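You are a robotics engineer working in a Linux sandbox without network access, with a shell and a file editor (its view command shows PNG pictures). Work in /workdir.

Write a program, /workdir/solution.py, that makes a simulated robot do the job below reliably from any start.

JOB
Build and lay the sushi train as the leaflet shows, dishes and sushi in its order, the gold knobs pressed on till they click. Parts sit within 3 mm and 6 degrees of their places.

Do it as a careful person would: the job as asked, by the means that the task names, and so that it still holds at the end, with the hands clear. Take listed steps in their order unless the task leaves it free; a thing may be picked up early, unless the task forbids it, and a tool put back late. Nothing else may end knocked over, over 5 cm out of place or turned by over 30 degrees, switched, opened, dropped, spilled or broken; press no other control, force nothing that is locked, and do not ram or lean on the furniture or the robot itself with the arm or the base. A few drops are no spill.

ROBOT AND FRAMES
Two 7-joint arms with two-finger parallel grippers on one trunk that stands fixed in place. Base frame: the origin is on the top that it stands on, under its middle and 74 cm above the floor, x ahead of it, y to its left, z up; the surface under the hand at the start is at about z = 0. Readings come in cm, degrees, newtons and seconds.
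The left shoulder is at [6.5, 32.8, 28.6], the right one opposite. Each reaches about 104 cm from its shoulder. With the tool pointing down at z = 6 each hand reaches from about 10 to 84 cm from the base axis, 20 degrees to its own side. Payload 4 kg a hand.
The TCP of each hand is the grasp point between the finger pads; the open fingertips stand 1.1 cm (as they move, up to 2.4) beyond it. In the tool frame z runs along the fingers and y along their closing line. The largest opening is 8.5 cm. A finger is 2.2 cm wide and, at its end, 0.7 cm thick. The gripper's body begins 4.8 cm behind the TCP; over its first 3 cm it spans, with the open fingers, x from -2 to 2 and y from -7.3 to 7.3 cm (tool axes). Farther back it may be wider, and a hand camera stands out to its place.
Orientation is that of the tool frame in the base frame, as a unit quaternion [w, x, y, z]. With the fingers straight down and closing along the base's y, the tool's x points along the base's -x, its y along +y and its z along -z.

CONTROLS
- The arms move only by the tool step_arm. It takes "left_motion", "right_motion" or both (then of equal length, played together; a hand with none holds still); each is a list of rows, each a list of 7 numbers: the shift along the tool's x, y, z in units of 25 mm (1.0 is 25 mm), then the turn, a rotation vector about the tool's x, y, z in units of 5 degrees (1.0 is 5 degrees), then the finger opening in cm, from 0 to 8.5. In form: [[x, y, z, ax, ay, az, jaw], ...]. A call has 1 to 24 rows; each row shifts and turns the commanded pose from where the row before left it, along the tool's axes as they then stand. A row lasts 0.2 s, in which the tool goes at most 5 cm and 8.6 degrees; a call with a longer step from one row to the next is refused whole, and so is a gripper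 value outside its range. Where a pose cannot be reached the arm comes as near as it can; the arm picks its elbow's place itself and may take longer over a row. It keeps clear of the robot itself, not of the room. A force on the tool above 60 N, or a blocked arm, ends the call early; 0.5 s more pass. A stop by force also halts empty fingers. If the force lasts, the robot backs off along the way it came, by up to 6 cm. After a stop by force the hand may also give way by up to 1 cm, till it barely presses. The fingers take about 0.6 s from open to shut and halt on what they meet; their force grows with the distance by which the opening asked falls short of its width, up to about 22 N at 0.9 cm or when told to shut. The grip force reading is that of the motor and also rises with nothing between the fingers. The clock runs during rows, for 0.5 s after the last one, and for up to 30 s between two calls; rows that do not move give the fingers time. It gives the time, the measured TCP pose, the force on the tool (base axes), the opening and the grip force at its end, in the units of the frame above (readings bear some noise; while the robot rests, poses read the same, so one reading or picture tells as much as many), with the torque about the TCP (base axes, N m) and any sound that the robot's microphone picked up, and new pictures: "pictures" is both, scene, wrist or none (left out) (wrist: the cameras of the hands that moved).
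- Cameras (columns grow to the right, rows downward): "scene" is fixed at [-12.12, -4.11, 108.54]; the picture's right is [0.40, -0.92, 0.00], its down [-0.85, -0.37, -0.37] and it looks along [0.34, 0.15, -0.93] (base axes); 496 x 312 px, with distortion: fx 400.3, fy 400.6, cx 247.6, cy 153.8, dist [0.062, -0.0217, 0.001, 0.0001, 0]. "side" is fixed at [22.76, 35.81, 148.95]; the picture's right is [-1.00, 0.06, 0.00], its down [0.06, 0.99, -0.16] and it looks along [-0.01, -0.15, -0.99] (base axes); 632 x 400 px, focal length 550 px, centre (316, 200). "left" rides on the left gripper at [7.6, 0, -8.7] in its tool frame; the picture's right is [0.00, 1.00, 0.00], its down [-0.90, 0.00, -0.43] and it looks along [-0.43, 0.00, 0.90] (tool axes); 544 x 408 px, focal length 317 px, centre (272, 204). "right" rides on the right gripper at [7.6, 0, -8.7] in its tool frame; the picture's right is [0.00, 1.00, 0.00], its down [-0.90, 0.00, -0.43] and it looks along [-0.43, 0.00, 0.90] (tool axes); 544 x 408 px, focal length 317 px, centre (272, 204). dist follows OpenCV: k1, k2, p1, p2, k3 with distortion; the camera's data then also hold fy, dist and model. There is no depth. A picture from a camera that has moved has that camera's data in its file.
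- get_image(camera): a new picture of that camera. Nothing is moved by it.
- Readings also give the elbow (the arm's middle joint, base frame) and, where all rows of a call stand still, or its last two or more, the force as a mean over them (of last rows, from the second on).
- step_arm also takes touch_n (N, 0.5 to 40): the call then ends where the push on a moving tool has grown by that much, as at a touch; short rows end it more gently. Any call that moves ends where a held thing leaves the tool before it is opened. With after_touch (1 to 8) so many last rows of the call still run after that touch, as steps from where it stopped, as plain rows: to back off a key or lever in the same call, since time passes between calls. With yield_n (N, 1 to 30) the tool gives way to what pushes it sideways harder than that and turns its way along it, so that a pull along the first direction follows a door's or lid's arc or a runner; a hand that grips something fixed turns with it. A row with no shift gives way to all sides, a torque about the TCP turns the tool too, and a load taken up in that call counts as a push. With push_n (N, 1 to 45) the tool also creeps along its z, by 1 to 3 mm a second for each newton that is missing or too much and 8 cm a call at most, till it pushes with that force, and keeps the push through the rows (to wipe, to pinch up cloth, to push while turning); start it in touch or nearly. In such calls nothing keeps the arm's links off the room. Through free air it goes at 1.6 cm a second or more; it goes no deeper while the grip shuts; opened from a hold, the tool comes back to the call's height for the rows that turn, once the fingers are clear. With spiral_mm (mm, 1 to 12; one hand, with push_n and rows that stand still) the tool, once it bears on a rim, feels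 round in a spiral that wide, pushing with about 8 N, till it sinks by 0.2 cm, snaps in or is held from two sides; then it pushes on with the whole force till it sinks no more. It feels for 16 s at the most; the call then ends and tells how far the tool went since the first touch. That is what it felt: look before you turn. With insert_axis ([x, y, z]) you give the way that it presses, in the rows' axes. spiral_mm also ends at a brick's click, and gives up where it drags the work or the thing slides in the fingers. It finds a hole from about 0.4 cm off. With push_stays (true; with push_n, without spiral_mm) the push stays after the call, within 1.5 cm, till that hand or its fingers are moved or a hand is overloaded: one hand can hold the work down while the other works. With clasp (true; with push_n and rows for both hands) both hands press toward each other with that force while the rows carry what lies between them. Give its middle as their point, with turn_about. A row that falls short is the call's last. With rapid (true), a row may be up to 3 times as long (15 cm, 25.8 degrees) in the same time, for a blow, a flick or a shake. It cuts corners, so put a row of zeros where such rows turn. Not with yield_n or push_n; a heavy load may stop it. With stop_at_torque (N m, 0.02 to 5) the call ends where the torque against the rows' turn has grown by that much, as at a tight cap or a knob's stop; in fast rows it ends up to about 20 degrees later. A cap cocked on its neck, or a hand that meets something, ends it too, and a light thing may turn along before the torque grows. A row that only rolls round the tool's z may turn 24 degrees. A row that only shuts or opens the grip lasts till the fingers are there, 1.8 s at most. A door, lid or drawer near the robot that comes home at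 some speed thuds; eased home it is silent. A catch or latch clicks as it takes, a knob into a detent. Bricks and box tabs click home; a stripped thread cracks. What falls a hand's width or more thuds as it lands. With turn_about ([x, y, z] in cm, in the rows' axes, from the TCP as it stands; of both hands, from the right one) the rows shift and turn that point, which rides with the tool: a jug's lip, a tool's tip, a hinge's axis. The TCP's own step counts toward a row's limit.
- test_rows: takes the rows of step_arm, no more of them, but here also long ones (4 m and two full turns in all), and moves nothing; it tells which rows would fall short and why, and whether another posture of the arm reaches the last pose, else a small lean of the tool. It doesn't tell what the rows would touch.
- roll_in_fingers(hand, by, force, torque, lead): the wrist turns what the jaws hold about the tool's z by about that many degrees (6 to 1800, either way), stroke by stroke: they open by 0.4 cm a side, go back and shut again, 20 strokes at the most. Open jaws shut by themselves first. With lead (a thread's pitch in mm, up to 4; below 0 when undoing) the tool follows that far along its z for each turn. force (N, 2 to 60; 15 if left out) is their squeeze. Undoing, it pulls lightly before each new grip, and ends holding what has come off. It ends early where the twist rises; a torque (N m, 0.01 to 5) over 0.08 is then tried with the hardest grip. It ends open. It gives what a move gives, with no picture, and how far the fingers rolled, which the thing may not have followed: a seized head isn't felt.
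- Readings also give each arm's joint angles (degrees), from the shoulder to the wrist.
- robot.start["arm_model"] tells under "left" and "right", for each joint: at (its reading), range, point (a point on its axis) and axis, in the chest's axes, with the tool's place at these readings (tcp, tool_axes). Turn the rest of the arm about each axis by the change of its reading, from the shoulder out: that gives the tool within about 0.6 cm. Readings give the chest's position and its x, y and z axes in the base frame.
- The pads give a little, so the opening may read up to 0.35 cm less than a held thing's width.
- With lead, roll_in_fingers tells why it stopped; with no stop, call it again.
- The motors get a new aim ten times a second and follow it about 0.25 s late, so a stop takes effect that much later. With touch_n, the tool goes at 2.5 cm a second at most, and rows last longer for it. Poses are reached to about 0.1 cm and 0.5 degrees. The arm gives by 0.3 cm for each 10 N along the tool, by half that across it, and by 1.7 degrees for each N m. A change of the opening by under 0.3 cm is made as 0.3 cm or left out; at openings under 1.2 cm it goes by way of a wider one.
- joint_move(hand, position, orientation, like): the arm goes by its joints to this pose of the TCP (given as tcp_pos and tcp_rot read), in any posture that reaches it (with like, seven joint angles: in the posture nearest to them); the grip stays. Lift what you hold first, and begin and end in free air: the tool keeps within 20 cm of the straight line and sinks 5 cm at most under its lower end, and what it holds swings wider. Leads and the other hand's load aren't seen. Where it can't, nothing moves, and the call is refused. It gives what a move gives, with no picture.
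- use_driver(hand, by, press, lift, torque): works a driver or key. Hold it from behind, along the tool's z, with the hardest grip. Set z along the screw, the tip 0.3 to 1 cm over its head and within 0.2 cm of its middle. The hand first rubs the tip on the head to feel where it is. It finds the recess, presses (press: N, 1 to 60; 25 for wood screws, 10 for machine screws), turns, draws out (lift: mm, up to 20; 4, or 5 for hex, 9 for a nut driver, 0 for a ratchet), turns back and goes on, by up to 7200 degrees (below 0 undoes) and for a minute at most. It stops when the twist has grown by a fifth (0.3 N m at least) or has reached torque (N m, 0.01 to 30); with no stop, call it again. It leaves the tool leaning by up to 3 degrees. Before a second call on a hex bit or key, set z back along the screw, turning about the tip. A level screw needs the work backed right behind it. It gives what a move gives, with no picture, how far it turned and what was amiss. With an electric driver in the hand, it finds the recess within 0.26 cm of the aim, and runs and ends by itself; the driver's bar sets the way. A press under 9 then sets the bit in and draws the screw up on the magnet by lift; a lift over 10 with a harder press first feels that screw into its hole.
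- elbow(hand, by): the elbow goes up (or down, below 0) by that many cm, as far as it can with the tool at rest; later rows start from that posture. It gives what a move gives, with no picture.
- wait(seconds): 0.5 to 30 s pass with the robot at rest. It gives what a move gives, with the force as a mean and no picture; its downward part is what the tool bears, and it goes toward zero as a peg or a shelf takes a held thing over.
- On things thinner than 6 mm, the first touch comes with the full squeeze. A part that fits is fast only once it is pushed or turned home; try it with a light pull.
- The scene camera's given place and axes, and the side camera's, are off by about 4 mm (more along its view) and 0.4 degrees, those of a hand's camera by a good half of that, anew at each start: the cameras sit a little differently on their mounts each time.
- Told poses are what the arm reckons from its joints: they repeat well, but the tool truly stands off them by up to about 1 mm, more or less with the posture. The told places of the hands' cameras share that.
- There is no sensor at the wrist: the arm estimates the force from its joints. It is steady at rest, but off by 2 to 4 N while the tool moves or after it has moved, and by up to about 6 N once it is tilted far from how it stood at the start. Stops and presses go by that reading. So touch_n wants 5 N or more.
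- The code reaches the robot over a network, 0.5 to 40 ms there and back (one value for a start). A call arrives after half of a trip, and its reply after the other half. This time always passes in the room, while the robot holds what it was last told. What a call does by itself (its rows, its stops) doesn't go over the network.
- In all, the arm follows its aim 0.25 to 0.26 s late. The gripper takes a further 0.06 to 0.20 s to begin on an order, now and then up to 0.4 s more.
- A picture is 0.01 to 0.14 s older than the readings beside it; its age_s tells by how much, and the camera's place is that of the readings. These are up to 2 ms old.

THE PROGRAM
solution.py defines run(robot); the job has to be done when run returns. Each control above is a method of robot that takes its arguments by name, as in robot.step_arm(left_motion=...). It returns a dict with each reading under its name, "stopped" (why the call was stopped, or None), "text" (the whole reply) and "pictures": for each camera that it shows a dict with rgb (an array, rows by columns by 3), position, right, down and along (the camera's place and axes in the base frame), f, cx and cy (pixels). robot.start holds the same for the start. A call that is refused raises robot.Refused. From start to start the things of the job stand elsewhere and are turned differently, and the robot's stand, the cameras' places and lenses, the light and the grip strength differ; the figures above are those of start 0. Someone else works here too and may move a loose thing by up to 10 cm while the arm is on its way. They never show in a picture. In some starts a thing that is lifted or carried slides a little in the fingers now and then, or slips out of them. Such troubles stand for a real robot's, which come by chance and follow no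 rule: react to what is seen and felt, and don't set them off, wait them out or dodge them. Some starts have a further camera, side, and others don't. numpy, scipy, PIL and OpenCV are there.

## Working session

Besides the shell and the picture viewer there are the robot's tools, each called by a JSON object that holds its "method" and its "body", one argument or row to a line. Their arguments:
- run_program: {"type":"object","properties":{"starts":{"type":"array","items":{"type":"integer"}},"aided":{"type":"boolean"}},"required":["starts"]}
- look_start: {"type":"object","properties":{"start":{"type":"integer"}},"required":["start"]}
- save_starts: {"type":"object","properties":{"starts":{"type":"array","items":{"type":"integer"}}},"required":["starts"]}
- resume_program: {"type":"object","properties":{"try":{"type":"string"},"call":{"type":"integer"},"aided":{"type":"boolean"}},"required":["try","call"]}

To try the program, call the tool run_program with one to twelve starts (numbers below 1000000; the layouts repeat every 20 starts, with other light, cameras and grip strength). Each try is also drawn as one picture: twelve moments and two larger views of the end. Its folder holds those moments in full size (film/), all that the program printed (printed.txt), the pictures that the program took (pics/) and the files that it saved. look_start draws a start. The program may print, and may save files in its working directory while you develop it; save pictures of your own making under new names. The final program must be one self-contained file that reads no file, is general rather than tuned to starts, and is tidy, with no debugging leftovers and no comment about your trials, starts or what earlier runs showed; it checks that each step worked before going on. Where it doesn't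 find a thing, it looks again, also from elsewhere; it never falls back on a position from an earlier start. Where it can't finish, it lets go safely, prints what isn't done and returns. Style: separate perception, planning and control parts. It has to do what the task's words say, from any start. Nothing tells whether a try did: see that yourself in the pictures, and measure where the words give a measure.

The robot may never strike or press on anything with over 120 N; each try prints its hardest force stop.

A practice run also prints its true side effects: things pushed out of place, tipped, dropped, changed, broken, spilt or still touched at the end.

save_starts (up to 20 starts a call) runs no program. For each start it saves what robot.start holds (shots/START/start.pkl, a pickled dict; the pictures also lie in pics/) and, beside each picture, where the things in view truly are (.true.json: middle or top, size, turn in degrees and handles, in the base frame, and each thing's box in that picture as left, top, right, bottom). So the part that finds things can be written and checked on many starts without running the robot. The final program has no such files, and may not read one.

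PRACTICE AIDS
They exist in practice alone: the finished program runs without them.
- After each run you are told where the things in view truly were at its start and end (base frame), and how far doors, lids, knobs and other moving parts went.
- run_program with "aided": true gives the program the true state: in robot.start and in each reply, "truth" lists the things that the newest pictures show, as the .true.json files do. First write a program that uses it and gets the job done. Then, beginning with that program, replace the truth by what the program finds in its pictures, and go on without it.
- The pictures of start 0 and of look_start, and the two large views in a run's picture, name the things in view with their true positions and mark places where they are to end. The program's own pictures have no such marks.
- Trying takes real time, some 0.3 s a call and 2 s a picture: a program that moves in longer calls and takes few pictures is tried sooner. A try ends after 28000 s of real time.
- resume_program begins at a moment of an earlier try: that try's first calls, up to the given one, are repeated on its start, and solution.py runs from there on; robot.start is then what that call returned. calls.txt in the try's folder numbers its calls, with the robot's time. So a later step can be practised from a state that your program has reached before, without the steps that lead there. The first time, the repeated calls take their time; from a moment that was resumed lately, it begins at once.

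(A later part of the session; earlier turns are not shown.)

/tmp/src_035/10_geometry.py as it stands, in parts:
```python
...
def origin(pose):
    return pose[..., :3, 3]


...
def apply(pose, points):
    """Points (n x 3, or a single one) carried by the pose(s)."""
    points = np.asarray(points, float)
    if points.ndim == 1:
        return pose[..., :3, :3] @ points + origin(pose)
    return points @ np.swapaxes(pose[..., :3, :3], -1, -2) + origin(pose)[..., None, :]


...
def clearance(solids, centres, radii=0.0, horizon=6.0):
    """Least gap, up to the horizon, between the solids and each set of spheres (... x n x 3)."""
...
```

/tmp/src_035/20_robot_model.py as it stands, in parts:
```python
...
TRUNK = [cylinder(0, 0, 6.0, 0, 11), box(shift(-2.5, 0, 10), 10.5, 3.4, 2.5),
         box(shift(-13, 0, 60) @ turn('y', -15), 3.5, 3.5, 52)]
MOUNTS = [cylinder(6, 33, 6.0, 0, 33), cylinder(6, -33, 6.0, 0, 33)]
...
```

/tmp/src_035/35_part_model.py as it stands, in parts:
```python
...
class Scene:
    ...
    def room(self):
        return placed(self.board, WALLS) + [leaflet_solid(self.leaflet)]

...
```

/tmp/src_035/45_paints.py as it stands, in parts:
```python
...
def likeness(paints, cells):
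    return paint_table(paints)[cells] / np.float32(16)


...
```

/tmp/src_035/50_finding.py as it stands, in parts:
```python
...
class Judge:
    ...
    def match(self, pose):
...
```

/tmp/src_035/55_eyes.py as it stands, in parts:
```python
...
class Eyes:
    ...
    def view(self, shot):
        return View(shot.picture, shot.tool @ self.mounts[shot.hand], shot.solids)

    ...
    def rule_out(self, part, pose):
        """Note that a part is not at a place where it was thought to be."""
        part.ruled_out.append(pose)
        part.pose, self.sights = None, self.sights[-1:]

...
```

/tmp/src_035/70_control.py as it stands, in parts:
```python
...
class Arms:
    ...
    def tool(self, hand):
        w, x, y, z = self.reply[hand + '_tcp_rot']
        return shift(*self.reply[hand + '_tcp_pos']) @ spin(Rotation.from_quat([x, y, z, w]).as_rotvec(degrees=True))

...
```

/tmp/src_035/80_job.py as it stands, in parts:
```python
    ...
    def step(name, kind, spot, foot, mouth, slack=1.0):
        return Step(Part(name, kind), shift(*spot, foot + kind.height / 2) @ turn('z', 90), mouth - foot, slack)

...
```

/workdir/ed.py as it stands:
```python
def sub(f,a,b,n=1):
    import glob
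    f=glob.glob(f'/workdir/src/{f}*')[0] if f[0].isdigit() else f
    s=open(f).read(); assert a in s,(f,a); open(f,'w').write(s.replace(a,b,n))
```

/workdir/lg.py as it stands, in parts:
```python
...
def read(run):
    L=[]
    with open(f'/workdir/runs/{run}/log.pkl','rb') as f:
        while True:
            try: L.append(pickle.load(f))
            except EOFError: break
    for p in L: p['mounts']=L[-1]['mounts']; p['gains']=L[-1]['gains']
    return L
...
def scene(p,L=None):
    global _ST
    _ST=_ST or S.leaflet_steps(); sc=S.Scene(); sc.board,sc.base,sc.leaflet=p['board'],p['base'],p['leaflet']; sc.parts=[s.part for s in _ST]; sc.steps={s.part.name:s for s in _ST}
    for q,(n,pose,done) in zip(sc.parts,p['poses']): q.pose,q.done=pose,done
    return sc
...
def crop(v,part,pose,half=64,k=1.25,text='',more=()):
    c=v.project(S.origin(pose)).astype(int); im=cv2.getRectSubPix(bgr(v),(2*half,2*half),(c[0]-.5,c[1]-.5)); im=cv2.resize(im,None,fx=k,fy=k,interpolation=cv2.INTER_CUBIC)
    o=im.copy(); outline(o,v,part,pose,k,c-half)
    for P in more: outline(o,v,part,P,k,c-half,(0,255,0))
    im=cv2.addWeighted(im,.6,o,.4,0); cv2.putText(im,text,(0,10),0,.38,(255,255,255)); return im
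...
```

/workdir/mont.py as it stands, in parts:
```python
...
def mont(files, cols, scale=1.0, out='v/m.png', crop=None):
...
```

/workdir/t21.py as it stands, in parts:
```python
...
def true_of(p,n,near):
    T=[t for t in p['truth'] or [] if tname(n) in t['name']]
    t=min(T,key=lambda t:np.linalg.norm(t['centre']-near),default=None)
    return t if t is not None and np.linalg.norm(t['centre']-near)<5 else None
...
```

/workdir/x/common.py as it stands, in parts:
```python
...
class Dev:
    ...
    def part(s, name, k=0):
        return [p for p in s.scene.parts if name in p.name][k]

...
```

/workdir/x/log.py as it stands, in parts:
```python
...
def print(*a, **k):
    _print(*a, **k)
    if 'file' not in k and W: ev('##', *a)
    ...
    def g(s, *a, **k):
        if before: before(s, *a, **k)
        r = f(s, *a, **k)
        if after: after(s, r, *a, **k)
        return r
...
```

View /workdir/v/m.png

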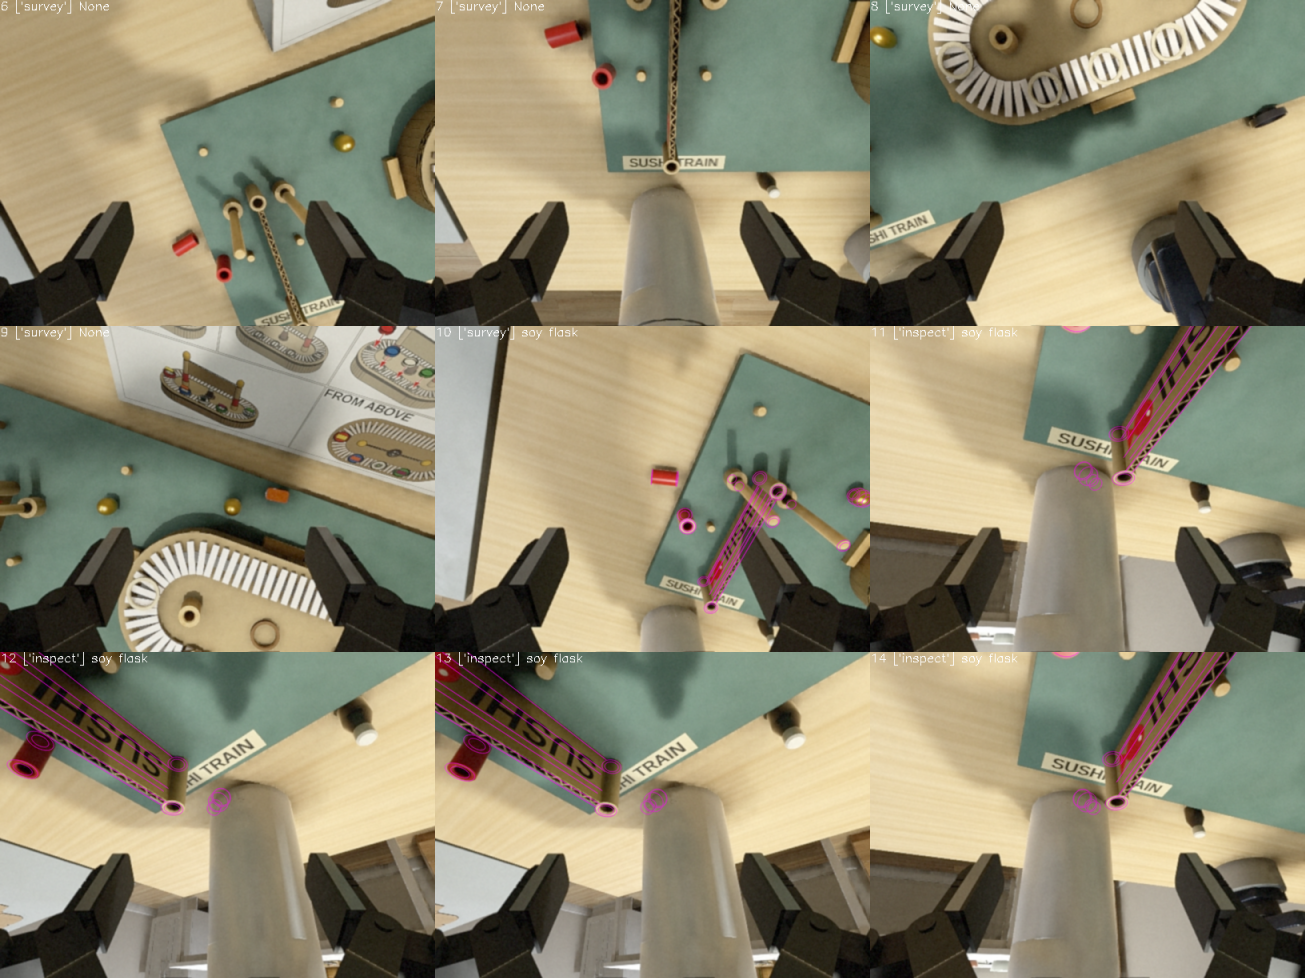

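```bash
cd /workdir; export OMP_NUM_THREADS=1 OPENBLAS_NUM_THREADS=1; cat src/45_paints.py; cat t51.py; cat t48.py; grep -n "FLASK" -A12 src/35_part_model.py | head -50; grep -n "^TRUNK\|^MOUNTS" -A4 src/*.py
```

```text
# ======================================================================================
# Perception: colours
# ======================================================================================

# Each paint is a mix of Gaussians over tones (see tones_of) in shade, light and gloss: in hundredths, the
# mean and the lower triangle of the covariance's Cholesky factor, with the board balanced to BOARD_COLOUR.
PAINTS = {
    'beetroot': ((-150, 102, 38, 47, -32, 22, -14, 16, 6), (-117, 116, 57, 16, -8, 15, -5, 11, 3),
                 (-76, 64, 24, 24, -17, 11, -9, 6, 3)),
    'black': ((-253, 5, -14, 47, -1, 14, -2, 3, 11), (-183, 18, -26, 43, -1, 8, 1, -15, 11),
              (-123, 6, -4, 54, -3, 3, 1, 0, 3)),
    'blue': ((-192, -41, 32, 45, 2, 23, -3, -13, 14), (-114, -29, 29, 56, 13, 10, -11, -6, 5),
             (-91, -47, 37, 27, 9, 10, -4, -3, 3)),
    'board': ((-183, -23, -29, 43, -1, 5, 5, -2, 5), (-95, -21, -19, 17, 0, 2, 1, 0, 2),
              (-95, -21, -19, 17, 0, 2, 1, 0, 2)),
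    'cap': ((-90, 13, -29, 43, -5, 5, 10, -4, 5), (-29, 2, -14, 21, -3, 8, 2, -1, 3),
            (-10, 4, -10, 16, -1, 4, 1, -3, 3)),
    'card': ((-189, 35, -79, 33, -1, 7, 2, -6, 12), (-114, 24, -59, 34, -2, 4, 6, -5, 7),
             (-85, 22, -54, 26, -2, 3, 5, -3, 6)),
    'carrot': ((-138, 83, -135, 37, -11, 7, 7, -13, 23), (-82, 64, -102, 16, -3, 7, 15, -6, 16),
               (-64, 50, -58, 25, -8, 12, 9, -10, 11)),
    'cucumber': ((-175, -56, -132, 33, 8, 9, 13, 12, 13), (-127, -54, -123, 19, 2, 4, 5, 9, 8),
                 (-90, -38, -76, 21, 5, 6, 12, 11, 6)),
    'egg': ((-122, 24, -115, 55, -8, 5, 23, -6, 23), (-73, 19, -119, 27, -2, 3, 12, -3, 10),
            (-41, 12, -76, 17, -2, 5, 11, -5, 15)),
    'fixture': ((-143, 26, -54, 58, -7, 7, 15, -13, 11), (-57, 19, -40, 18, -1, 3, 1, -1, 3),
                (-24, 6, -11, 27, -2, 4, 3, -3, 6)),
    'gold': ((-168, 18, -121, 28, 3, 11, 11, -24, 22), (-143, 35, -151, 22, 0, 5, 7, -5, 9),
             (-94, 24, -98, 51, -10, 6, 30, -13, 15)),
    'green': ((-197, -51, -85, 46, 11, 14, 8, 10, 15), (-114, -43, -74, 28, 0, 5, 4, 3, 5),
              (-72, -30, -47, 33, 11, 7, 18, 11, 4)),
    'ink': ((-296, 38, -34, 24, 8, 15, -12, -5, 11), (-238, 41, -65, 28, -2, 8, -2, -3, 15),
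            (-205, 31, -62, 31, -4, 7, 8, -15, 12)),
    'nori': ((-312, -11, -18, 18, -1, 7, -2, 4, 6), (-284, -8, -34, 24, 0, 17, -4, -1, 10),
             (-233, -8, -46, 33, 4, 19, 6, -8, 13)),
    'red': ((-226, 148, -32, 36, 5, 32, -10, 2, 10), (-165, 132, -34, 36, -17, 39, 6, 9, 15),
            (-113, 110, -20, 42, -35, 17, 9, -4, 5)),
    'rice': ((-124, 10, -30, 28, 1, 9, 3, -4, 7), (-106, 6, -23, 40, 0, 5, 6, -1, 5),
             (-26, 5, -12, 23, -1, 3, 2, -1, 3)),
    'soy': ((-257, 17, -39, 41, 7, 16, -12, -4, 10), (-197, 5, -34, 43, 1, 21, 4, -3, 5),
            (-142, 28, -48, 53, -9, 6, 14, -5, 11)),
    'table': ((-125, 27, -54, 48, -5, 4, 9, -3, 5), (-64, 20, -41, 24, -2, 3, 3, -2, 3),
              (-42, 16, -37, 17, -2, 4, 2, -2, 3)),
    'white': ((-102, 7, -22, 28, 1, 6, 4, -1, 5), (-29, 5, -13, 22, -1, 5, 2, -1, 3),
              (-12, 4, -9, 15, -1, 3, 2, -2, 3)),
    'wood': ((-131, 31, -81, 22, 0, 4, 6, -3, 6), (-95, 25, -62, 28, -2, 5, 7, -7, 5),
             (-55, 21, -50, 20, -1, 4, 3, -3, 4)),
}
BOARD_COLOUR = np.array([0.36, 0.45, 0.37])
TONE_AXES = (np.arange(-3.5, 0.45, 0.1), np.arange(-1.2, 2.6, 0.02), np.arange(-2.2, 1.0, 0.02))
SURE = 3.0


@lru_cache(maxsize=None)
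def paint_table(paints):
    """The log density of any of these paints, in sixteenths, for each cell of the grid of tones."""
    if ' ' in paints:
        return np.max([paint_table(paint) for paint in paints.split()], axis=0)
    density = 0.004
    for row in np.float32(PAINTS[paints]) / 100:
        light, red, blue = (np.float32(axis) - mean for axis, mean in zip(np.ix_(*TONE_AXES), row))
        light = light / row[3]
        red = (red - row[4] * light) / row[5]
        blue = (blue - row[6] * light - row[7] * red) / row[8]
        density = density + (1 + (light ** 2 + red ** 2 + blue ** 2) / 12) ** -7.5 / (45 * row[3] * row[5] * row[8])
    return np.rint(16 * np.log(density)).astype(np.int8).ravel()


def likeness(paints, cells):
    return paint_table(paints)[cells] / np.float32(16)


def white_balance(views, board):
    """Gains that bring the lit board, in views of one camera, to its known colour."""
    seen = [view.image[view.silhouettes([box(raised(board, BOARD_TOP), *(BOARD_HALF - 1), 0.01)])
                       & ~view.hidden(placed(board, BASE_SOLIDS[:1]))][::7] for view in views]
    seen = np.concatenate(seen)
    if len(seen) < 500:
        raise Setback('too little of the board is seen to judge colours')
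    tones = tones_of(seen)
    return BOARD_COLOUR / np.percentile(seen[np.abs(tones[:, 1] - np.median(tones[:, 1])) < 0.12], 70, axis=0)


class Sight:
    """A view read in terms of paints, with what the empty work place would show in it."""

    def __init__(self, view, gains, scene):
        self.view = view
        tones = np.moveaxis(tones_of(view.image * np.float32(gains)), -1, 0)
        steps = [np.rint((tone - axis[0]) / (axis[1] - axis[0])).astype(int) for tone, axis in zip(tones, TONE_AXES)]
        self.cells = np.int32(np.ravel_multi_index(steps, [len(axis) for axis in TONE_AXES], 'clip'))
        board, fixtures = view.depths(placed(scene.board, [BOARD])), view.depths(scene.fixtures())
        room, robot = view.depths(scene.room()), view.depths(view.robot_solids)
        room[room > view.depths([TABLE]) + 1.5] = np.inf
        self.depths = np.min([board, fixtures, room + 1.5, robot], axis=0)
        board, fixtures = np.isfinite(board), np.isfinite(fixtures) | view.silhouettes(placed(scene.board, [LABEL]))
        pale = np.float32(~board & np.isinf(room) & (likeness('white', self.cells) > likeness('table', self.cells) - 1))
        glare = cv2.blur(pale, (int(9 * view.focal / max(view.camera[2, 3], 12)),) * 2) > 0.3
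        self.background = likeness(' '.join(PAINTS), self.cells) - 4.5
        for zone, paints, margin, rarity in (
                (~board, 'table', 2, 0), (board, 'board', 2, 0), (fixtures, 'fixture wood white ink', 2, 0),
                (np.isfinite(room), 'white card ink', 4, 0), (np.isfinite(robot), 'black white ink', 2, 0),
                (grown(glare, 30) & ~board, 'white', 2, 0),
                (view.silhouettes(placed(scene.base, BASE_SOLIDS[:1])), 'nori', 45, 0.7)):
            self.explain(self.background, self.cells, grown(zone, margin), paints, rarity)

    @staticmethod
    def explain(background, cells, zone, paints, rarity=0.0):
        background[zone] = np.maximum(background[zone], likeness(paints, cells[zone]) - rarity)

    def evidence(self, paints, others=(), window=WHOLE):
        """Maps of how much each pixel speaks for each paint, and the depth of what may hide a part."""
        cells, background, depths = self.cells[window], self.background[window].copy(), self.depths[window]
        for part in others:
            if self.view.window(apply(part.pose, part.hull), window):
                covered = self.view.depths(part.solids(), window)
                self.explain(background, cells, grown(np.isfinite(covered), 2), part.paints)
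                if part.kind is SIGN:
                    self.explain(background, cells, grown(np.isfinite(covered), 30), 'nori', 0.7)
                depths = np.minimum(depths, covered)
        return [np.clip(likeness(paint, cells) - background, -SURE, SURE) for paint in paints], depths
"""Evidence maps round the true part."""
from t49 import *
I=[]; name=sys.argv[1]
for run in sys.argv[2:]:
    sc,SS,T=load(run); true_scene(run,sc,SS,T); p=sc.steps[name].part
    J=S.Judge(p,SS,sc,S.origin(p.pose)); m=J.polished(p.pose); n=0
    for k,s in enumerate(SS):
        v=s.view
        if v.shows(S.origin(p.pose)) and v.depth_of(S.origin(p.pose))<45 and n<2:
            q=S.Judge(p,[s],sc,S.origin(p.pose)).match(m.pose)
            if q.area<30: continue
            n+=1; I.append(crop(v,p,m.pose,28,3,f'{run[-3:]} {k} {q.quality:.2f}')); c=v.project(S.origin(m.pose)).astype(int)
            maps,_=s.evidence(p.surfaces,sc.others(p)); im=np.zeros(maps[0].shape+(3,),np.float32)
            for j,mp in enumerate(maps[:3]): im[...,j]=(mp+3)/6*255
            I.append(cv2.resize(cv2.getRectSubPix(im.astype(np.uint8),(56,56),(c[0]-.5,c[1]-.5)),None,fx=3,fy=3,interpolation=cv2.INTER_NEAREST))
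print(p.surfaces); mont(I,8,1)
from t49 import *
for run,names in zip(sys.argv[1::2],sys.argv[2::2]):
  sc,SS,T=load(run); b=S.origin(sc.board)*[1,1,0]
  for p in sc.parts: p.pose=None
  for n in names.split(','):
    part=sc.steps[n].part
    print(run,n,[((t['centre']-b).round(1).tolist(),t['tilt']) for t in T if tname(n) in t['name']])
    for m in sorted(S.candidates(part,SS,sc),key=lambda m:-m.quality)[:6]: print('    ',(S.origin(m.pose)-b).round(1),round(S.tilt_of(m.pose)),'q %.2f merit %.0f area %.0f claim %.0f'%m[2:],round(S.strength(m)))
69:FLASK = Kind('flask', 3.6,
70-             loft(ROUND, [(0, -1.8, None), (0.93, -1.8, 'soy'), (0.99, -1.55, 'soy'), (0.99, -0.15, 'soy'),
71-                          (0.6, 0.92, 'soy'), (0.62, 1.8, 'cap rice white'), (0, 1.8, 'cap white')]),
72-             upright_solid(1.0, 3.6), [Grip(shift(z=-0.4), 1.97, ALL_ROUND, (0.6, 0.3))],
73-             0.6, 0, False, (UPRIGHT, ON_SIDE, (101, 0, 0)),
74-             [((0, 0, 1.4), 'cap', 0.7), ((0, 0, -0.5), 'soy', 1.0)])
75-POST = Kind('post', 10.8,
76-            loft(ROUND, [(0, -5.4, None), (0.5, -5.4, 'ink'), (0.5, -2.8, 'ink'), (0.5, 5.25, 'wood'),
77-                         (0.38, 5.4, 'wood'), (0, 5.4, 'wood')]),
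78-            upright_solid(0.5, 10.8), [Grip(shift(z=2.0), 1.0, ALL_ROUND, (1.6, 0.8, 0.3))],
79-            1.0, 0, False, (UPRIGHT, ON_END), [((0, 0, 5), 'wood', 0.7), ((0, 0, -3.5), 'ink', 0.6)])
80-SLEEVE = Kind('sleeve', 3.0, tube_loft(0.89, 0.56, 1.5, 'red', 'red ink'), upright_solid(0.9, 3.0),
81-              [Grip(shift(z=0.7), 1.77, ALL_ROUND, (0.6, 0.3))], 0.6, 0, True, (UPRIGHT, ON_SIDE),
src/20_robot_model.py:14:TRUNK = [cylinder(0, 0, 6.0, 0, 11), box(shift(-2.5, 0, 10), 10.5, 3.4, 2.5),
src/20_robot_model.py-15-         box(shift(-13, 0, 60) @ turn('y', -15), 3.5, 3.5, 52)]
src/20_robot_model.py:16:MOUNTS = [cylinder(6, 33, 6.0, 0, 33), cylinder(6, -33, 6.0, 0, 33)]
src/20_robot_model.py-17-
src/20_robot_model.py-18-
src/20_robot_model.py-19-def other(hand):
src/20_robot_model.py-20-    return HANDS[1 - HANDS.index(hand)]
```

```bash
cd /workdir; export OMP_NUM_THREADS=1 OPENBLAS_NUM_THREADS=1; cat t49.py; python3 t48.py 035_start117 'soy flask' 033_start117 'soy flask'; python3 t51.py 'soy flask' 035_start117 033_start117 035_start105 035_start127
```

```text
"""Margins: for each part (others in place), quality of the true match and of the best false one."""
from t47 import *
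import collections
def true_scene(run,sc,SS,T):
    f=f'/tmp/poses_{run}.pkl'
    if not os.path.exists(f):
        used=[]
        for p in sc.parts:
            t=nearest(T,p,p.pose if p.pose is not None else sc.board)
            if t is not None and p.kind is not S.KNOB and (p.pose is None or np.linalg.norm(S.origin(p.pose)-t['centre'])>1.5):
                p.pose=S.shift(*t['centre'])@S.turn('z',t['yaw'])@S.turn('x',t['tilt']); p.redo=True
        for p in sc.parts:
            if getattr(p,'redo',0) and p.kind is not S.SIGN:
                p.redo=False; near=[s for s in SS if s.view.shows(S.origin(p.pose))]; m=S.inspect_part(p,near,sc); p.pose=m.pose
        pickle.dump([p.pose for p in sc.parts],open(f,'wb'))
    for p,P in zip(sc.parts,pickle.load(open(f,'rb'))): p.pose=P; p.done=p.inspected=False
def matches(part,SS,sc):
    return [m for m in matches0(part,SS,sc) if S.clearance(sc.room(),S.apply(m.pose,part.hull))>-1]
def matches0(part,SS,sc):
    for poses in S.sightings(part,SS,sc):
        places=S.origin(poses); c=(places.min(0)+places.max(0))/2
        yield max(S.Judge(part,SS,sc,c,1.5+np.abs(places-c).max()).grown_from(poses),key=S.merit)
def one(a):
    run,n=a; sc,SS,T=load(run,n); true_scene(run,sc,SS,T); R=[]
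    for p in sc.parts:
        if p.kind is S.POST or p.pose is None: continue
        P,p.pose=p.pose,None; M=list(matches(p,SS,sc)); p.pose=P
        good=max([m for m in M if S.distance(m.pose,P)<1.5],key=S.merit,default=None); bad=max([m for m in M if not S.overlap(p,P,p,m.pose)],key=lambda m:m.quality,default=None)
        R.append((run,p.name,p.kind.name,good.quality if good else -1,bad.quality if bad else -1,bad and (S.origin(bad.pose)-S.origin(sc.board)).round(0),bad and round(S.tilt_of(bad.pose))))
    return R
if __name__=='__main__':
    cv2.setNumThreads(0); A=sys.argv[1:]; n=int(A.pop(0)) if A and len(A[0])==1 else 1
    runs=[r for r in RUNS if not A or any(r.startswith(a) for a in A)]
    with Pool(2) as P: R=sum(P.map(one,[(r,n) for r in runs],1),[])
    for k in dict.fromkeys(r[2] for r in R):
        v=np.array([r[3:5] for r in R if r[2]==k]); print(f'{k:7} true',np.percentile(v[:,0],[0,5,50]).round(2),'false',np.percentile(v[:,1],[50,95,100]).round(2))
    for r in sorted(R,key=lambda r:r[3]-max(r[4],.1))[:12]: print(r[0],r[1],'%.2f %.2f'%r[3:5],*r[5:])
035_start117 soy flask [([-17.0, 18.9, 1.8], 0)]
     [ 12.3 -21.1   3.5] 0 q 0.56 merit 1770 area 3037 claim 615 460
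     [ 2.3 31.4  2.7] 90 q 0.48 merit 1394 area 2941 claim 1293 900
     [-9.5 31.4  2.7] 90 q 0.34 merit 698 area 2129 claim 487 283
     [-6.7 31.4  3.5] 0 q 0.25 merit 553 area 2089 claim 231 115
     [-16.6  19.1   1.8] 0 q 0.18 merit 308 area 1592 claim 287 122
033_start117 soy flask [([-16.9, 19.0, 1.8], 0)]
     [ 12.3 -21.    3.5] 0 q 0.56 merit 1769 area 3028 claim 617 463
     [ 2.6 31.4  2.7] 90 q 0.47 merit 1383 area 3050 claim 1314 896
     [ 2.5 31.4  2.7] 90 q 0.46 merit 1374 area 3056 claim 1304 886
     [ 2.5 31.5  2.7] 90 q 0.46 merit 1360 area 3026 claim 1292 877
     [ 1.7 31.3  2.7] 90 q 0.42 merit 1240 area 3042 claim 1144 742
     [-9.  31.5  2.7] 90 q 0.37 merit 754 area 2111 claim 533 323
['cap rice white', 'cap white', 'soy']
```

View /workdir/v/m.png

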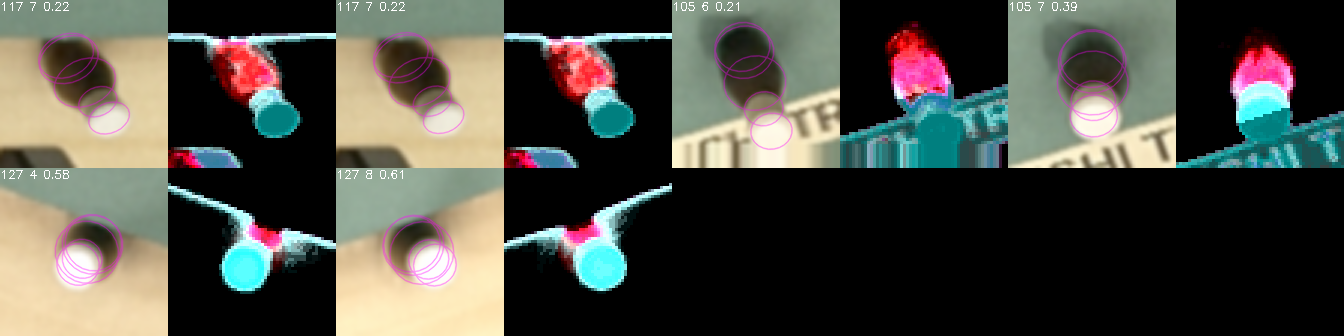

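```bash
cd /workdir; export OMP_NUM_THREADS=1 OPENBLAS_NUM_THREADS=1
python3 - <<'E'
from ed import sub
sub('45',"""        pale = np.float32(~board & np.isinf(room) & (likeness('white', self.cells) > likeness('table', self.cells) - 1))
        glare = cv2.blur(pale, (int(9 * view.focal / max(view.camera[2, 3], 12)),) * 2) > 0.3
""","""        pale = (likeness('white', self.cells) > likeness('table', self.cells) - 1) & np.isinf(np.minimum(room, robot))
        glare = cv2.blur(np.float32(pale & ~board), (int(9 * view.focal / max(view.camera[2, 3], 12)),) * 2) > 0.3
""")
sub('50',"clearance(scene.room(), apply(match.pose, part.hull)) > -0.5]","clearance(scene.room() + TRUNK + MOUNTS, apply(match.pose, part.hull)) > -0.5]")
E
grep -n "class Part" -A28 src/35_part_model.py; cat t47.py; ./build.sh; python3 t48.py 035_start117 'soy flask'
```

```text
123:class Part:
124-    """One part of the kit and what is known about it."""
125-
126-    def __init__(self, name, kind, pose=None):
127-        self.name, self.kind, self.pose = name, kind, pose
128-        self.inspected = self.dragged = self.done = False
129-        self.quality, self.ruled_out = 0.0, []
130-        self.is_food, self.regrips = kind.name in ('nigiri', 'roll'), 0
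131-        self.surfaces = sorted({paints for *_, paints in kind.lofts})
132-        self.paints = ' '.join(sorted(set(' '.join(self.surfaces).split())))
133-        self.rough, self.fine = (skin_of(kind, self.surfaces, spacing) for spacing in (0.3, 0.1))
134-        rings = [ring[::1 + len(ring) // 24] for *rings, _ in kind.lofts for ring in rings]
135-        rods = [np.linspace(low, high, int(np.linalg.norm(high - low) * 1.5) + 2) for lower, upper, _ in kind.lofts
136-                for low, high in (lower[:2], *zip(lower[::6], upper[::6])) if np.linalg.norm(high - low) > 2]
137-        self.hull = np.unique(np.vstack(rings + rods).round(2), axis=0)
138-        self.radius = np.linalg.norm(self.hull, axis=1).max()
139-
140-    def solids(self):
141-        return [] if self.pose is None else placed(self.pose, self.kind.solids)
142-
143-
144-class Scene:
145-    """Where things are believed to be."""
146-
147-    def __init__(self):
148-        self.board = self.base = self.leaflet = None
149-        self.parts = []
150-
151-    def room(self):
"""First-survey finding on logged tries, against the truth. args: [surveys=1] runs..."""
from t44 import *
from t21 import tname
from multiprocessing import Pool
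import os
RUNS=[os.path.basename(d) for r in ('014','030','033','034','035','036','037','038','039') for d in sorted(glob.glob(f'runs/{r}_start*')) if os.path.exists(d+'/events.txt')]
def cached(run):
    f=f'/tmp/head_{run}.pkl'
    if not os.path.exists(f):
        L=head(run,40 if run.startswith('034') else None); pickle.dump(L,open(f,'wb'))
    return pickle.load(open(f,'rb'))
def truths(W):
    T=[]
    for p in W:
        for t in p['truth'] or []:
            if not any(t['name']==u['name'] and np.linalg.norm(np.array(t['centre'])-u['centre'])<.5 for u in T): T.append(t)
    return T
def load(run,surveys=1):
    L=cached(run); W=[p for p in L if 'get_to_know_site' in p['tag']]; sc=scene(L[len(W)]); T=truths(L[:len(W)+1] if not run.startswith('034') else L)
    if surveys>1: W=W+[p for p in L if p['tag']==['survey']][:8*(surveys-1)]
    return sc,[S.Sight(view(p),p['gains'][p['hand']],sc) for p in W],T
def nearest(T,p,pose):
    return min((t for t in T if tname(p.name) in t['name']),key=lambda t:np.linalg.norm(t['centre']-S.origin(pose)),default=None)
def one(a):
    run,surveys=a; sc,SS,T=load(run,surveys); t0=time.time(); out=[]; Q=[]
    for p in sc.parts: p.pose=None; p.done=p.inspected=False
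    S.find_parts(sc.parts,SS,sc,S.FOUND); t0=time.time()-t0
    for p in sc.parts:
        if p.pose is None: out.append(p.name+' NONE'); continue
        q=S.Judge(p,SS,sc,S.origin(p.pose)).match(p.pose).quality; t=nearest(T,p,p.pose)
        if t is None: continue
        d=np.linalg.norm(S.origin(p.pose)-t['centre'])
        if d>1.5 and not (p.kind is S.KNOB and sum('knob' in u['name'] for u in T)<2): out.append(f"{p.name} WRONG q{q:.2f} {(S.origin(p.pose)-S.origin(sc.board)).round(0)}")
        else: Q.append((p.kind.name,q))
    return run,t0,out,Q
if __name__=='__main__':
    cv2.setNumThreads(0); A=sys.argv[1:]; n=int(A.pop(0)) if A and len(A[0])==1 else 1
    runs=[r for r in RUNS if not A or any(r.startswith(a) for a in A)]; import collections; D=collections.defaultdict(list); ts=[]
    with Pool(2) as P:
        for run,t,out,Q in P.imap(one,[(r,n) for r in runs]):
            ts.append(t)
            if out: print(run,'; '.join(out),flush=True)
            for k,q in Q: D[k].append(q)
    print(len(runs),'runs, cpu',np.mean(ts).round(1),{k:np.percentile(v,[0,5,50]).round(2).tolist() for k,v in D.items()})
035_start117 soy flask [([-17.0, 18.9, 1.8], 0)]
     [ 12.3 -21.1   3.5] 0 q 0.56 merit 1770 area 3037 claim 615 460
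     [ 2.3 31.4  2.7] 90 q 0.48 merit 1394 area 2941 claim 1293 900
     [-16.7  19.    1.8] 0 q 0.36 merit 615 area 1599 claim 397 237
     [-16.7  19.1   1.8] 0 q 0.35 merit 605 area 1596 claim 391 232
     [-9.5 31.4  2.7] 90 q 0.34 merit 698 area 2129 claim 487 283
```

```bash
cd /workdir; export OMP_NUM_THREADS=1 OPENBLAS_NUM_THREADS=1
python3 - <<'E'
from ed import sub
sub('80',"""    part, near = step.part, None
""","""    part, near, dead_ends = step.part, None, 0
""")
sub('80',"""            part.inspected &= not isinstance(setback, NoWay)
            if part.pose is None:
                near = origin(worker.arms.tool(worker.last_hand))
""","""            if part.pose is None:
                near = origin(worker.arms.tool(worker.last_hand))
            elif isinstance(setback, NoWay):
                part.inspected, dead_ends = False, dead_ends + 1
                if dead_ends % 3 == 0:
                    worker.eyes.rule_out(part, part.pose)
""")
E
for d in runs/035_start*; do echo "== $d"; grep -v "soy flask: no way" $d/events.txt | grep -E "##|!|search|slid|detour|False|end |drawn" | grep -v "snap$" | cut -c1-170; done; python3 t21.py 035_start128 035_start135 035_start136 035_start105 035_start208 2>&1 | cut -c1-200 | tail -40
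```

```text
== runs/035_start105
 610.0    slid #74
 610.0 ## white dish: the white dish has slid in the fingers
 695.9    slid #85
 695.9 ## green dish: the green dish has slid in the fingers
1102.1 ## the sushi train is built and laid
1102.1 end 322 MB 134 shots
== runs/035_start117
  50.0 search ['soy flask'] #10
 152.1 ## giving up: Setback('the soy flask could not be put in its place')
 156.9 ## not done: soy flask, left post, right post, left sleeve, right sleeve, sign, left knob, right knob, red dish, blue dish, white dish, green dish, black dish, egg
 156.9 end 324 MB 31 shots
== runs/035_start121
 983.9 ## the sushi train is built and laid
 983.9 end 344 MB 128 shots
== runs/035_start126
 948.5 ## the sushi train is built and laid
 948.5 end 328 MB 124 shots
== runs/035_start127
 949.3 ## the sushi train is built and laid
 949.3 end 344 MB 128 shots
== runs/035_start128
 834.6    slid #116
 834.6 ## cucumber sushi: the cucumber sushi has slid in the fingers
 912.2    sits review left knob False None #124 cpu78
 912.2    sits review left knob False None #124 cpu78
 923.0    sits review right knob False None #125 cpu78
 928.3 ## the sushi train is built and laid
 928.3 end 336 MB 126 shots
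== runs/035_start129
 909.9    sits review left knob False None #123 cpu82
 909.9    sits review left knob False None #123 cpu82
 928.5 ## the sushi train is built and laid
 928.5 end 335 MB 125 shots
== runs/035_start130
 266.5 ## right sleeve: the right sleeve is not where it was seen
 266.5 search ['right sleeve'] #37
1032.1    sits cucumber sushi False (array([0.03, 0.  ]), np.float64(5.0)) #128 cpu100
1064.7 ## the sushi train is built and laid
1064.7 end 347 MB 132 shots
== runs/035_start135
 102.6    slid #14
 102.6 ## soy flask: the soy flask has slid in the fingers
 381.2 ## left knob: the left knob is not where it was seen
 381.2 search ['left knob'] #52
 970.0 ## the sushi train is built and laid
 970.0 end 317 MB 131 shots
== runs/035_start136
  91.6 ## soy flask: the soy flask is not where it was seen
  91.6 search ['soy flask'] #11
 311.4    ! step_arm stopped in row 5 (left hand): the held thing left the tool; the commanded pose is now the measured one None
 311.4 ## sign: the sign has slipped out of the fingers
 311.4 search ['sign'] #45
 831.9    slid #116
 831.9 ## beetroot sushi: the beetroot sushi has slid in the fingers
 915.6    sits cucumber sushi False (array([0.04, 0.  ]), np.float64(5.0)) #128 cpu77
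 947.1    sits review left knob False None #131 cpu79
 947.1    sits review left knob False None #131 cpu79
 963.2 ## the sushi train is built and laid
 963.2 end 336 MB 133 shots
== runs/035_start203
1164.1    sits review right knob False None #143 cpu101
1164.1    sits review egg sushi False (array([ 0.48, -0.23]), np.float64(-8.5)) #143 cpu101
1164.1    sits review egg sushi False None #143 cpu101
1177.5 ## the sushi train is built and laid
1177.5 end 342 MB 145 shots
== runs/035_start208
 334.4    slid #44
 334.4 ## sign: the sign has slid in the fingers
 682.0    slid #91
 682.0 ## black dish: the black dish has slid in the fingers
 939.1    sits review left knob False None #129 cpu81
 939.1    sits review left knob False None #129 cpu81
 956.0 ## the sushi train is built and laid
 956.0 end 338 MB 131 shots
035_start128 44 aim sign d [0.01 0.02 0.31] first [0.01 0.02 0.31] tilt -0 (-0 first) of 0
035_start128 17 [ 0.02  0.   -0.02] [0.06 0.03 0.1 ]
035_start135 18 [-0.01 -0.02 -0.03] [0.05 0.03 0.08]
035_start136 19 [ 0.03  0.01 -0.04] [0.1  0.05 0.07]
035_start105 74 aim white dish d [-0.05 -0.03 -0.49] first [-0.05 -0.03 -0.49] tilt 2 (2 first) of 0
035_start105 18 [-0.01  0.   -0.03] [0.08 0.05 0.13]
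035_start208 44 aim sign d [-0.07 -0.03  0.49] first [-0.07 -0.03  0.49] tilt 1 (1 first) of 0
035_start208 18 [-0.03  0.02  0.01] [0.07 0.04 0.12]
```

```bash
cd /workdir; export OMP_NUM_THREADS=1 OPENBLAS_NUM_THREADS=1; cat t21.py; cat src/52_contours.py
```

```text
from lg import *
import glob
def tname(n):
    w=n.split()
    return {'flask':'flask','post':'sign post','sleeve':'sleeve','sign':'sushi sign','knob':'knob','dish':w[0]+' footed','sushi':'roll' if w[0]=='roll' else w[0]}[w[-1]]
def true_of(p,n,near):
    T=[t for t in p['truth'] or [] if tname(n) in t['name']]
    t=min(T,key=lambda t:np.linalg.norm(t['centre']-near),default=None)
    return t if t is not None and np.linalg.norm(t['centre']-near)<5 else None
if __name__=='__main__':
  for run in sys.argv[1:]:
    L=read(run); first=None; n=0; D=[]
    for k,p in enumerate(L):
        if not p['held'] or p['held'][1]!=p['hand']: first=None; continue
        pose=p['tool']@p['held'][2]; t=true_of(p,p['held'][0],S.origin(pose))
        if t is None: continue
        d=(t['centre']-S.origin(pose))@p['tool'][:3,:3]; tl=S.tilt_of(pose); dt=t['tilt']-(min(tl,180-tl) if 'sleeve' in p['held'][0] else tl); n+=1; D.append(d)
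        if first is None: first=(d,dt)
        if np.abs(d-first[0]).max()>.2 or abs(abs(dt)-abs(first[1]))>3 or np.abs(d).max()>.3: print(run,k,p['tag'][0],p['held'][0],'d',d.round(2),'first',first[0].round(2),'tilt %.0f (%.0f first) of %.0f'%(dt,first[1],tl))
    print(run,n,np.mean(D,0).round(2),np.std(D,0).round(2))
# ======================================================================================
# Perception: contours of parts
# ======================================================================================

Tracing = namedtuple('Tracing', 'pose fit')
Tracing.__doc__ = """fit: how well a part's contour lies on a picture's edges; about 0.4 where it is, 0.1 elsewhere."""


def contour(part, eye):
    """Short pieces (n x 2 x 3) of the edges that a part shows to an eye, all in its own frame.

    These are its silhouette, its sharp bends, the borders of its paints and the rings drawn on its flat faces.
    """
    edges, previous = [], None
    for lower, upper, paint in part.kind.lofts:
        if len(lower) > 2:
            ahead, above = np.roll(lower, -1, 0), np.roll(upper, -1, 0)
            normals = unit(np.cross(above - lower, upper - ahead))
            front = ((eye - lower) * normals).sum(1) > 0
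            edges.append(np.stack([lower, upper], 1)[front != np.roll(front, 1)])
            if previous and previous[0] is lower:
                bends = (normals * previous[2]).sum(1)
                sharp = (bends < 0.7) | (bends > 0.9999) | (paint != previous[1])
                edges.append(np.stack([lower, ahead], 1)[(front != previous[3]) | (front & sharp)])
            previous = upper, paint, normals, front
        elif paint == 'ink card':
            edges.append(np.stack([lower, upper])[np.tile(lower[0, 2] * eye[2] > 0, 2)])
    lines = [np.linspace(*edge, 2 + int(np.linalg.norm(edge[1] - edge[0]) / 0.15)) for edge in np.concatenate(edges)]
    return np.concatenate([np.stack([line[:-1], line[1:]], 1) for line in lines])


def edge_field(view):
    """For each pixel, the direction of its edge as a vector of twice its angle; a clear edge has a length near 1."""
    across, down = (cv2.Sobel(np.sqrt(view.image), -1, *way, scale=1 / 8) for way in ((1, 0), (0, 1)))
    field = np.dstack([(down ** 2 - across ** 2).sum(-1), -2 * (across * down).sum(-1)])
    strength = np.sqrt((across ** 2 + down ** 2).sum(-1))
    nearby = cv2.dilate(strength, np.ones((5, 5)))
    return field / (nearby ** 2 + 0.012 ** 2)[..., None]


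def trace(part, pose, view, scene, reach=0.6):
    """Lay the contour of a part on a view's edges, by sliding and turning it a little on the level."""
    taller = [solid for other in scene.others(part) for solid in other.solids()
              if other.pose[2, 3] + other.kind.height / 2 > pose[2, 3] + part.kind.height / 2 + 0.5]
    plain = np.float32(~(view.hidden() | grown(view.depths(taller) < view.depth_of(origin(pose)), 2)))
    pieces = contour(part, apply(inverse(pose), origin(view.camera)))
    starts, ends = (view.project(apply(pose, pieces[:, k])) for k in (0, 1))
    lengths, angles = np.linalg.norm(ends - starts, axis=1), 2 * np.radians(heading_of(ends - starts))
    weights = lengths * (sample(plain, (starts + ends) / 2) > 0.99)
    ways = np.c_[np.cos(angles), np.sin(angles)] * weights[:, None] / max(weights.sum() + 10, 0.4 * lengths.sum())
    field, steps = edge_field(view) * plain[..., None], np.linspace(-reach, reach, 19)
    twists = np.linspace(-15, 15, 7) * reach / part.radius ** 0.5 if part.kind.period else np.zeros(1)
    x, y, twist = np.array(list(product(steps, steps, twists))).T
    for scale in (1, 0.15):
        poses = moved_to(turn('z', scale * twist) @ pose, origin(shift(scale * x, scale * y) @ pose))
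        fits = (sample(field, view.project(apply(poses, pieces.mean(1)))) * ways).sum((1, 2))
        pose = poses[fits.argmax()]
    return Tracing(pose, fits.max())


def has_moved(before, after, mask):
    """Whether the edges that one view shows within a mask lie higher or lower in another."""
    shifts = np.arange(-30, 31)
    first = edge_field(before)[rows, columns]
    second = edge_field(after)[np.clip(rows + shifts[:, None], 0, len(mask) - 1), columns]
    agreement = (first * second).sum((1, 2)) / np.sqrt((first ** 2).sum() * (second ** 2).sum((1, 2)) + 1)
    return agreement[np.abs(shifts) > 3].max() > agreement[np.abs(shifts) < 2].max() + 0.04
```

```bash
cd /workdir; export OMP_NUM_THREADS=1 OPENBLAS_NUM_THREADS=1; cat > t57.py <<'E'
"""The shots behind 'slid' events."""
from t21 import *
import re
I=[]
for f in sorted(sum((glob.glob(f'runs/{r}_start*/events.txt') for r in sys.argv[1:]),[])):
    ks=[int(k) for k in re.findall(r'slid #(\d+)',open(f).read())]
    if not ks: continue
    run=f.split('/')[1]; L=read(run)
    for k in ks:
        p=L[k]; sc=scene(p); part=sc.steps[p['held'][0]].part; g=next(q for q in L[k::-1] if q['tag'][0]=='close_on'); ds=[]
        for q in (g,p):
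            pose=q['tool']@p['held'][2]; t=true_of(q,part.name,S.origin(pose)); ds.append(None if t is None else (((t['centre']-S.origin(pose))@q['tool'][:3,:3]).round(2),t['tilt']))
            I.append(crop(view(q),part,pose,70,1.15,f'{run[-3:]} {k}'))
        print(run,k,part.name,ds,g['width'],p['width'])
mont(I,8,1)
E
python3 t57.py 035
```

```text
035_start105 74 white dish [(array([ 0.09, -0.03, -0.15]), 3), (array([-0.05, -0.03, -0.49]), 2)] 3.6 3.56
035_start105 85 green dish [(array([-0.05, -0.05, -0.02]), 0), (array([-0.11,  0.01,  0.17]), 2)] 3.6 3.47
035_start128 116 cucumber sushi [(array([ 0., -0., -0.]), 0), (array([-0.02,  0.  , -0.16]), 1)] 1.23 1.23
035_start135 14 soy flask [(array([-0.  ,  0.05, -0.  ]), 0), (array([-0.03, -0.07,  0.21]), 0)] 1.96 1.96
035_start136 116 beetroot sushi [(array([-0.03,  0.11, -0.  ]), 1), (array([ 0.  , -0.02, -0.2 ]), 0)] 2.28 2.28
035_start208 44 sign [(array([-0.03, -0.01, -0.  ]), 1), (array([-0.07, -0.03,  0.49]), 1)] 0.48 0.48
035_start208 91 black dish [(array([ 0.07,  0.  , -0.06]), 1), (array([ 0.1 , -0.02,  0.04]), 1)] 3.55 3.52
```

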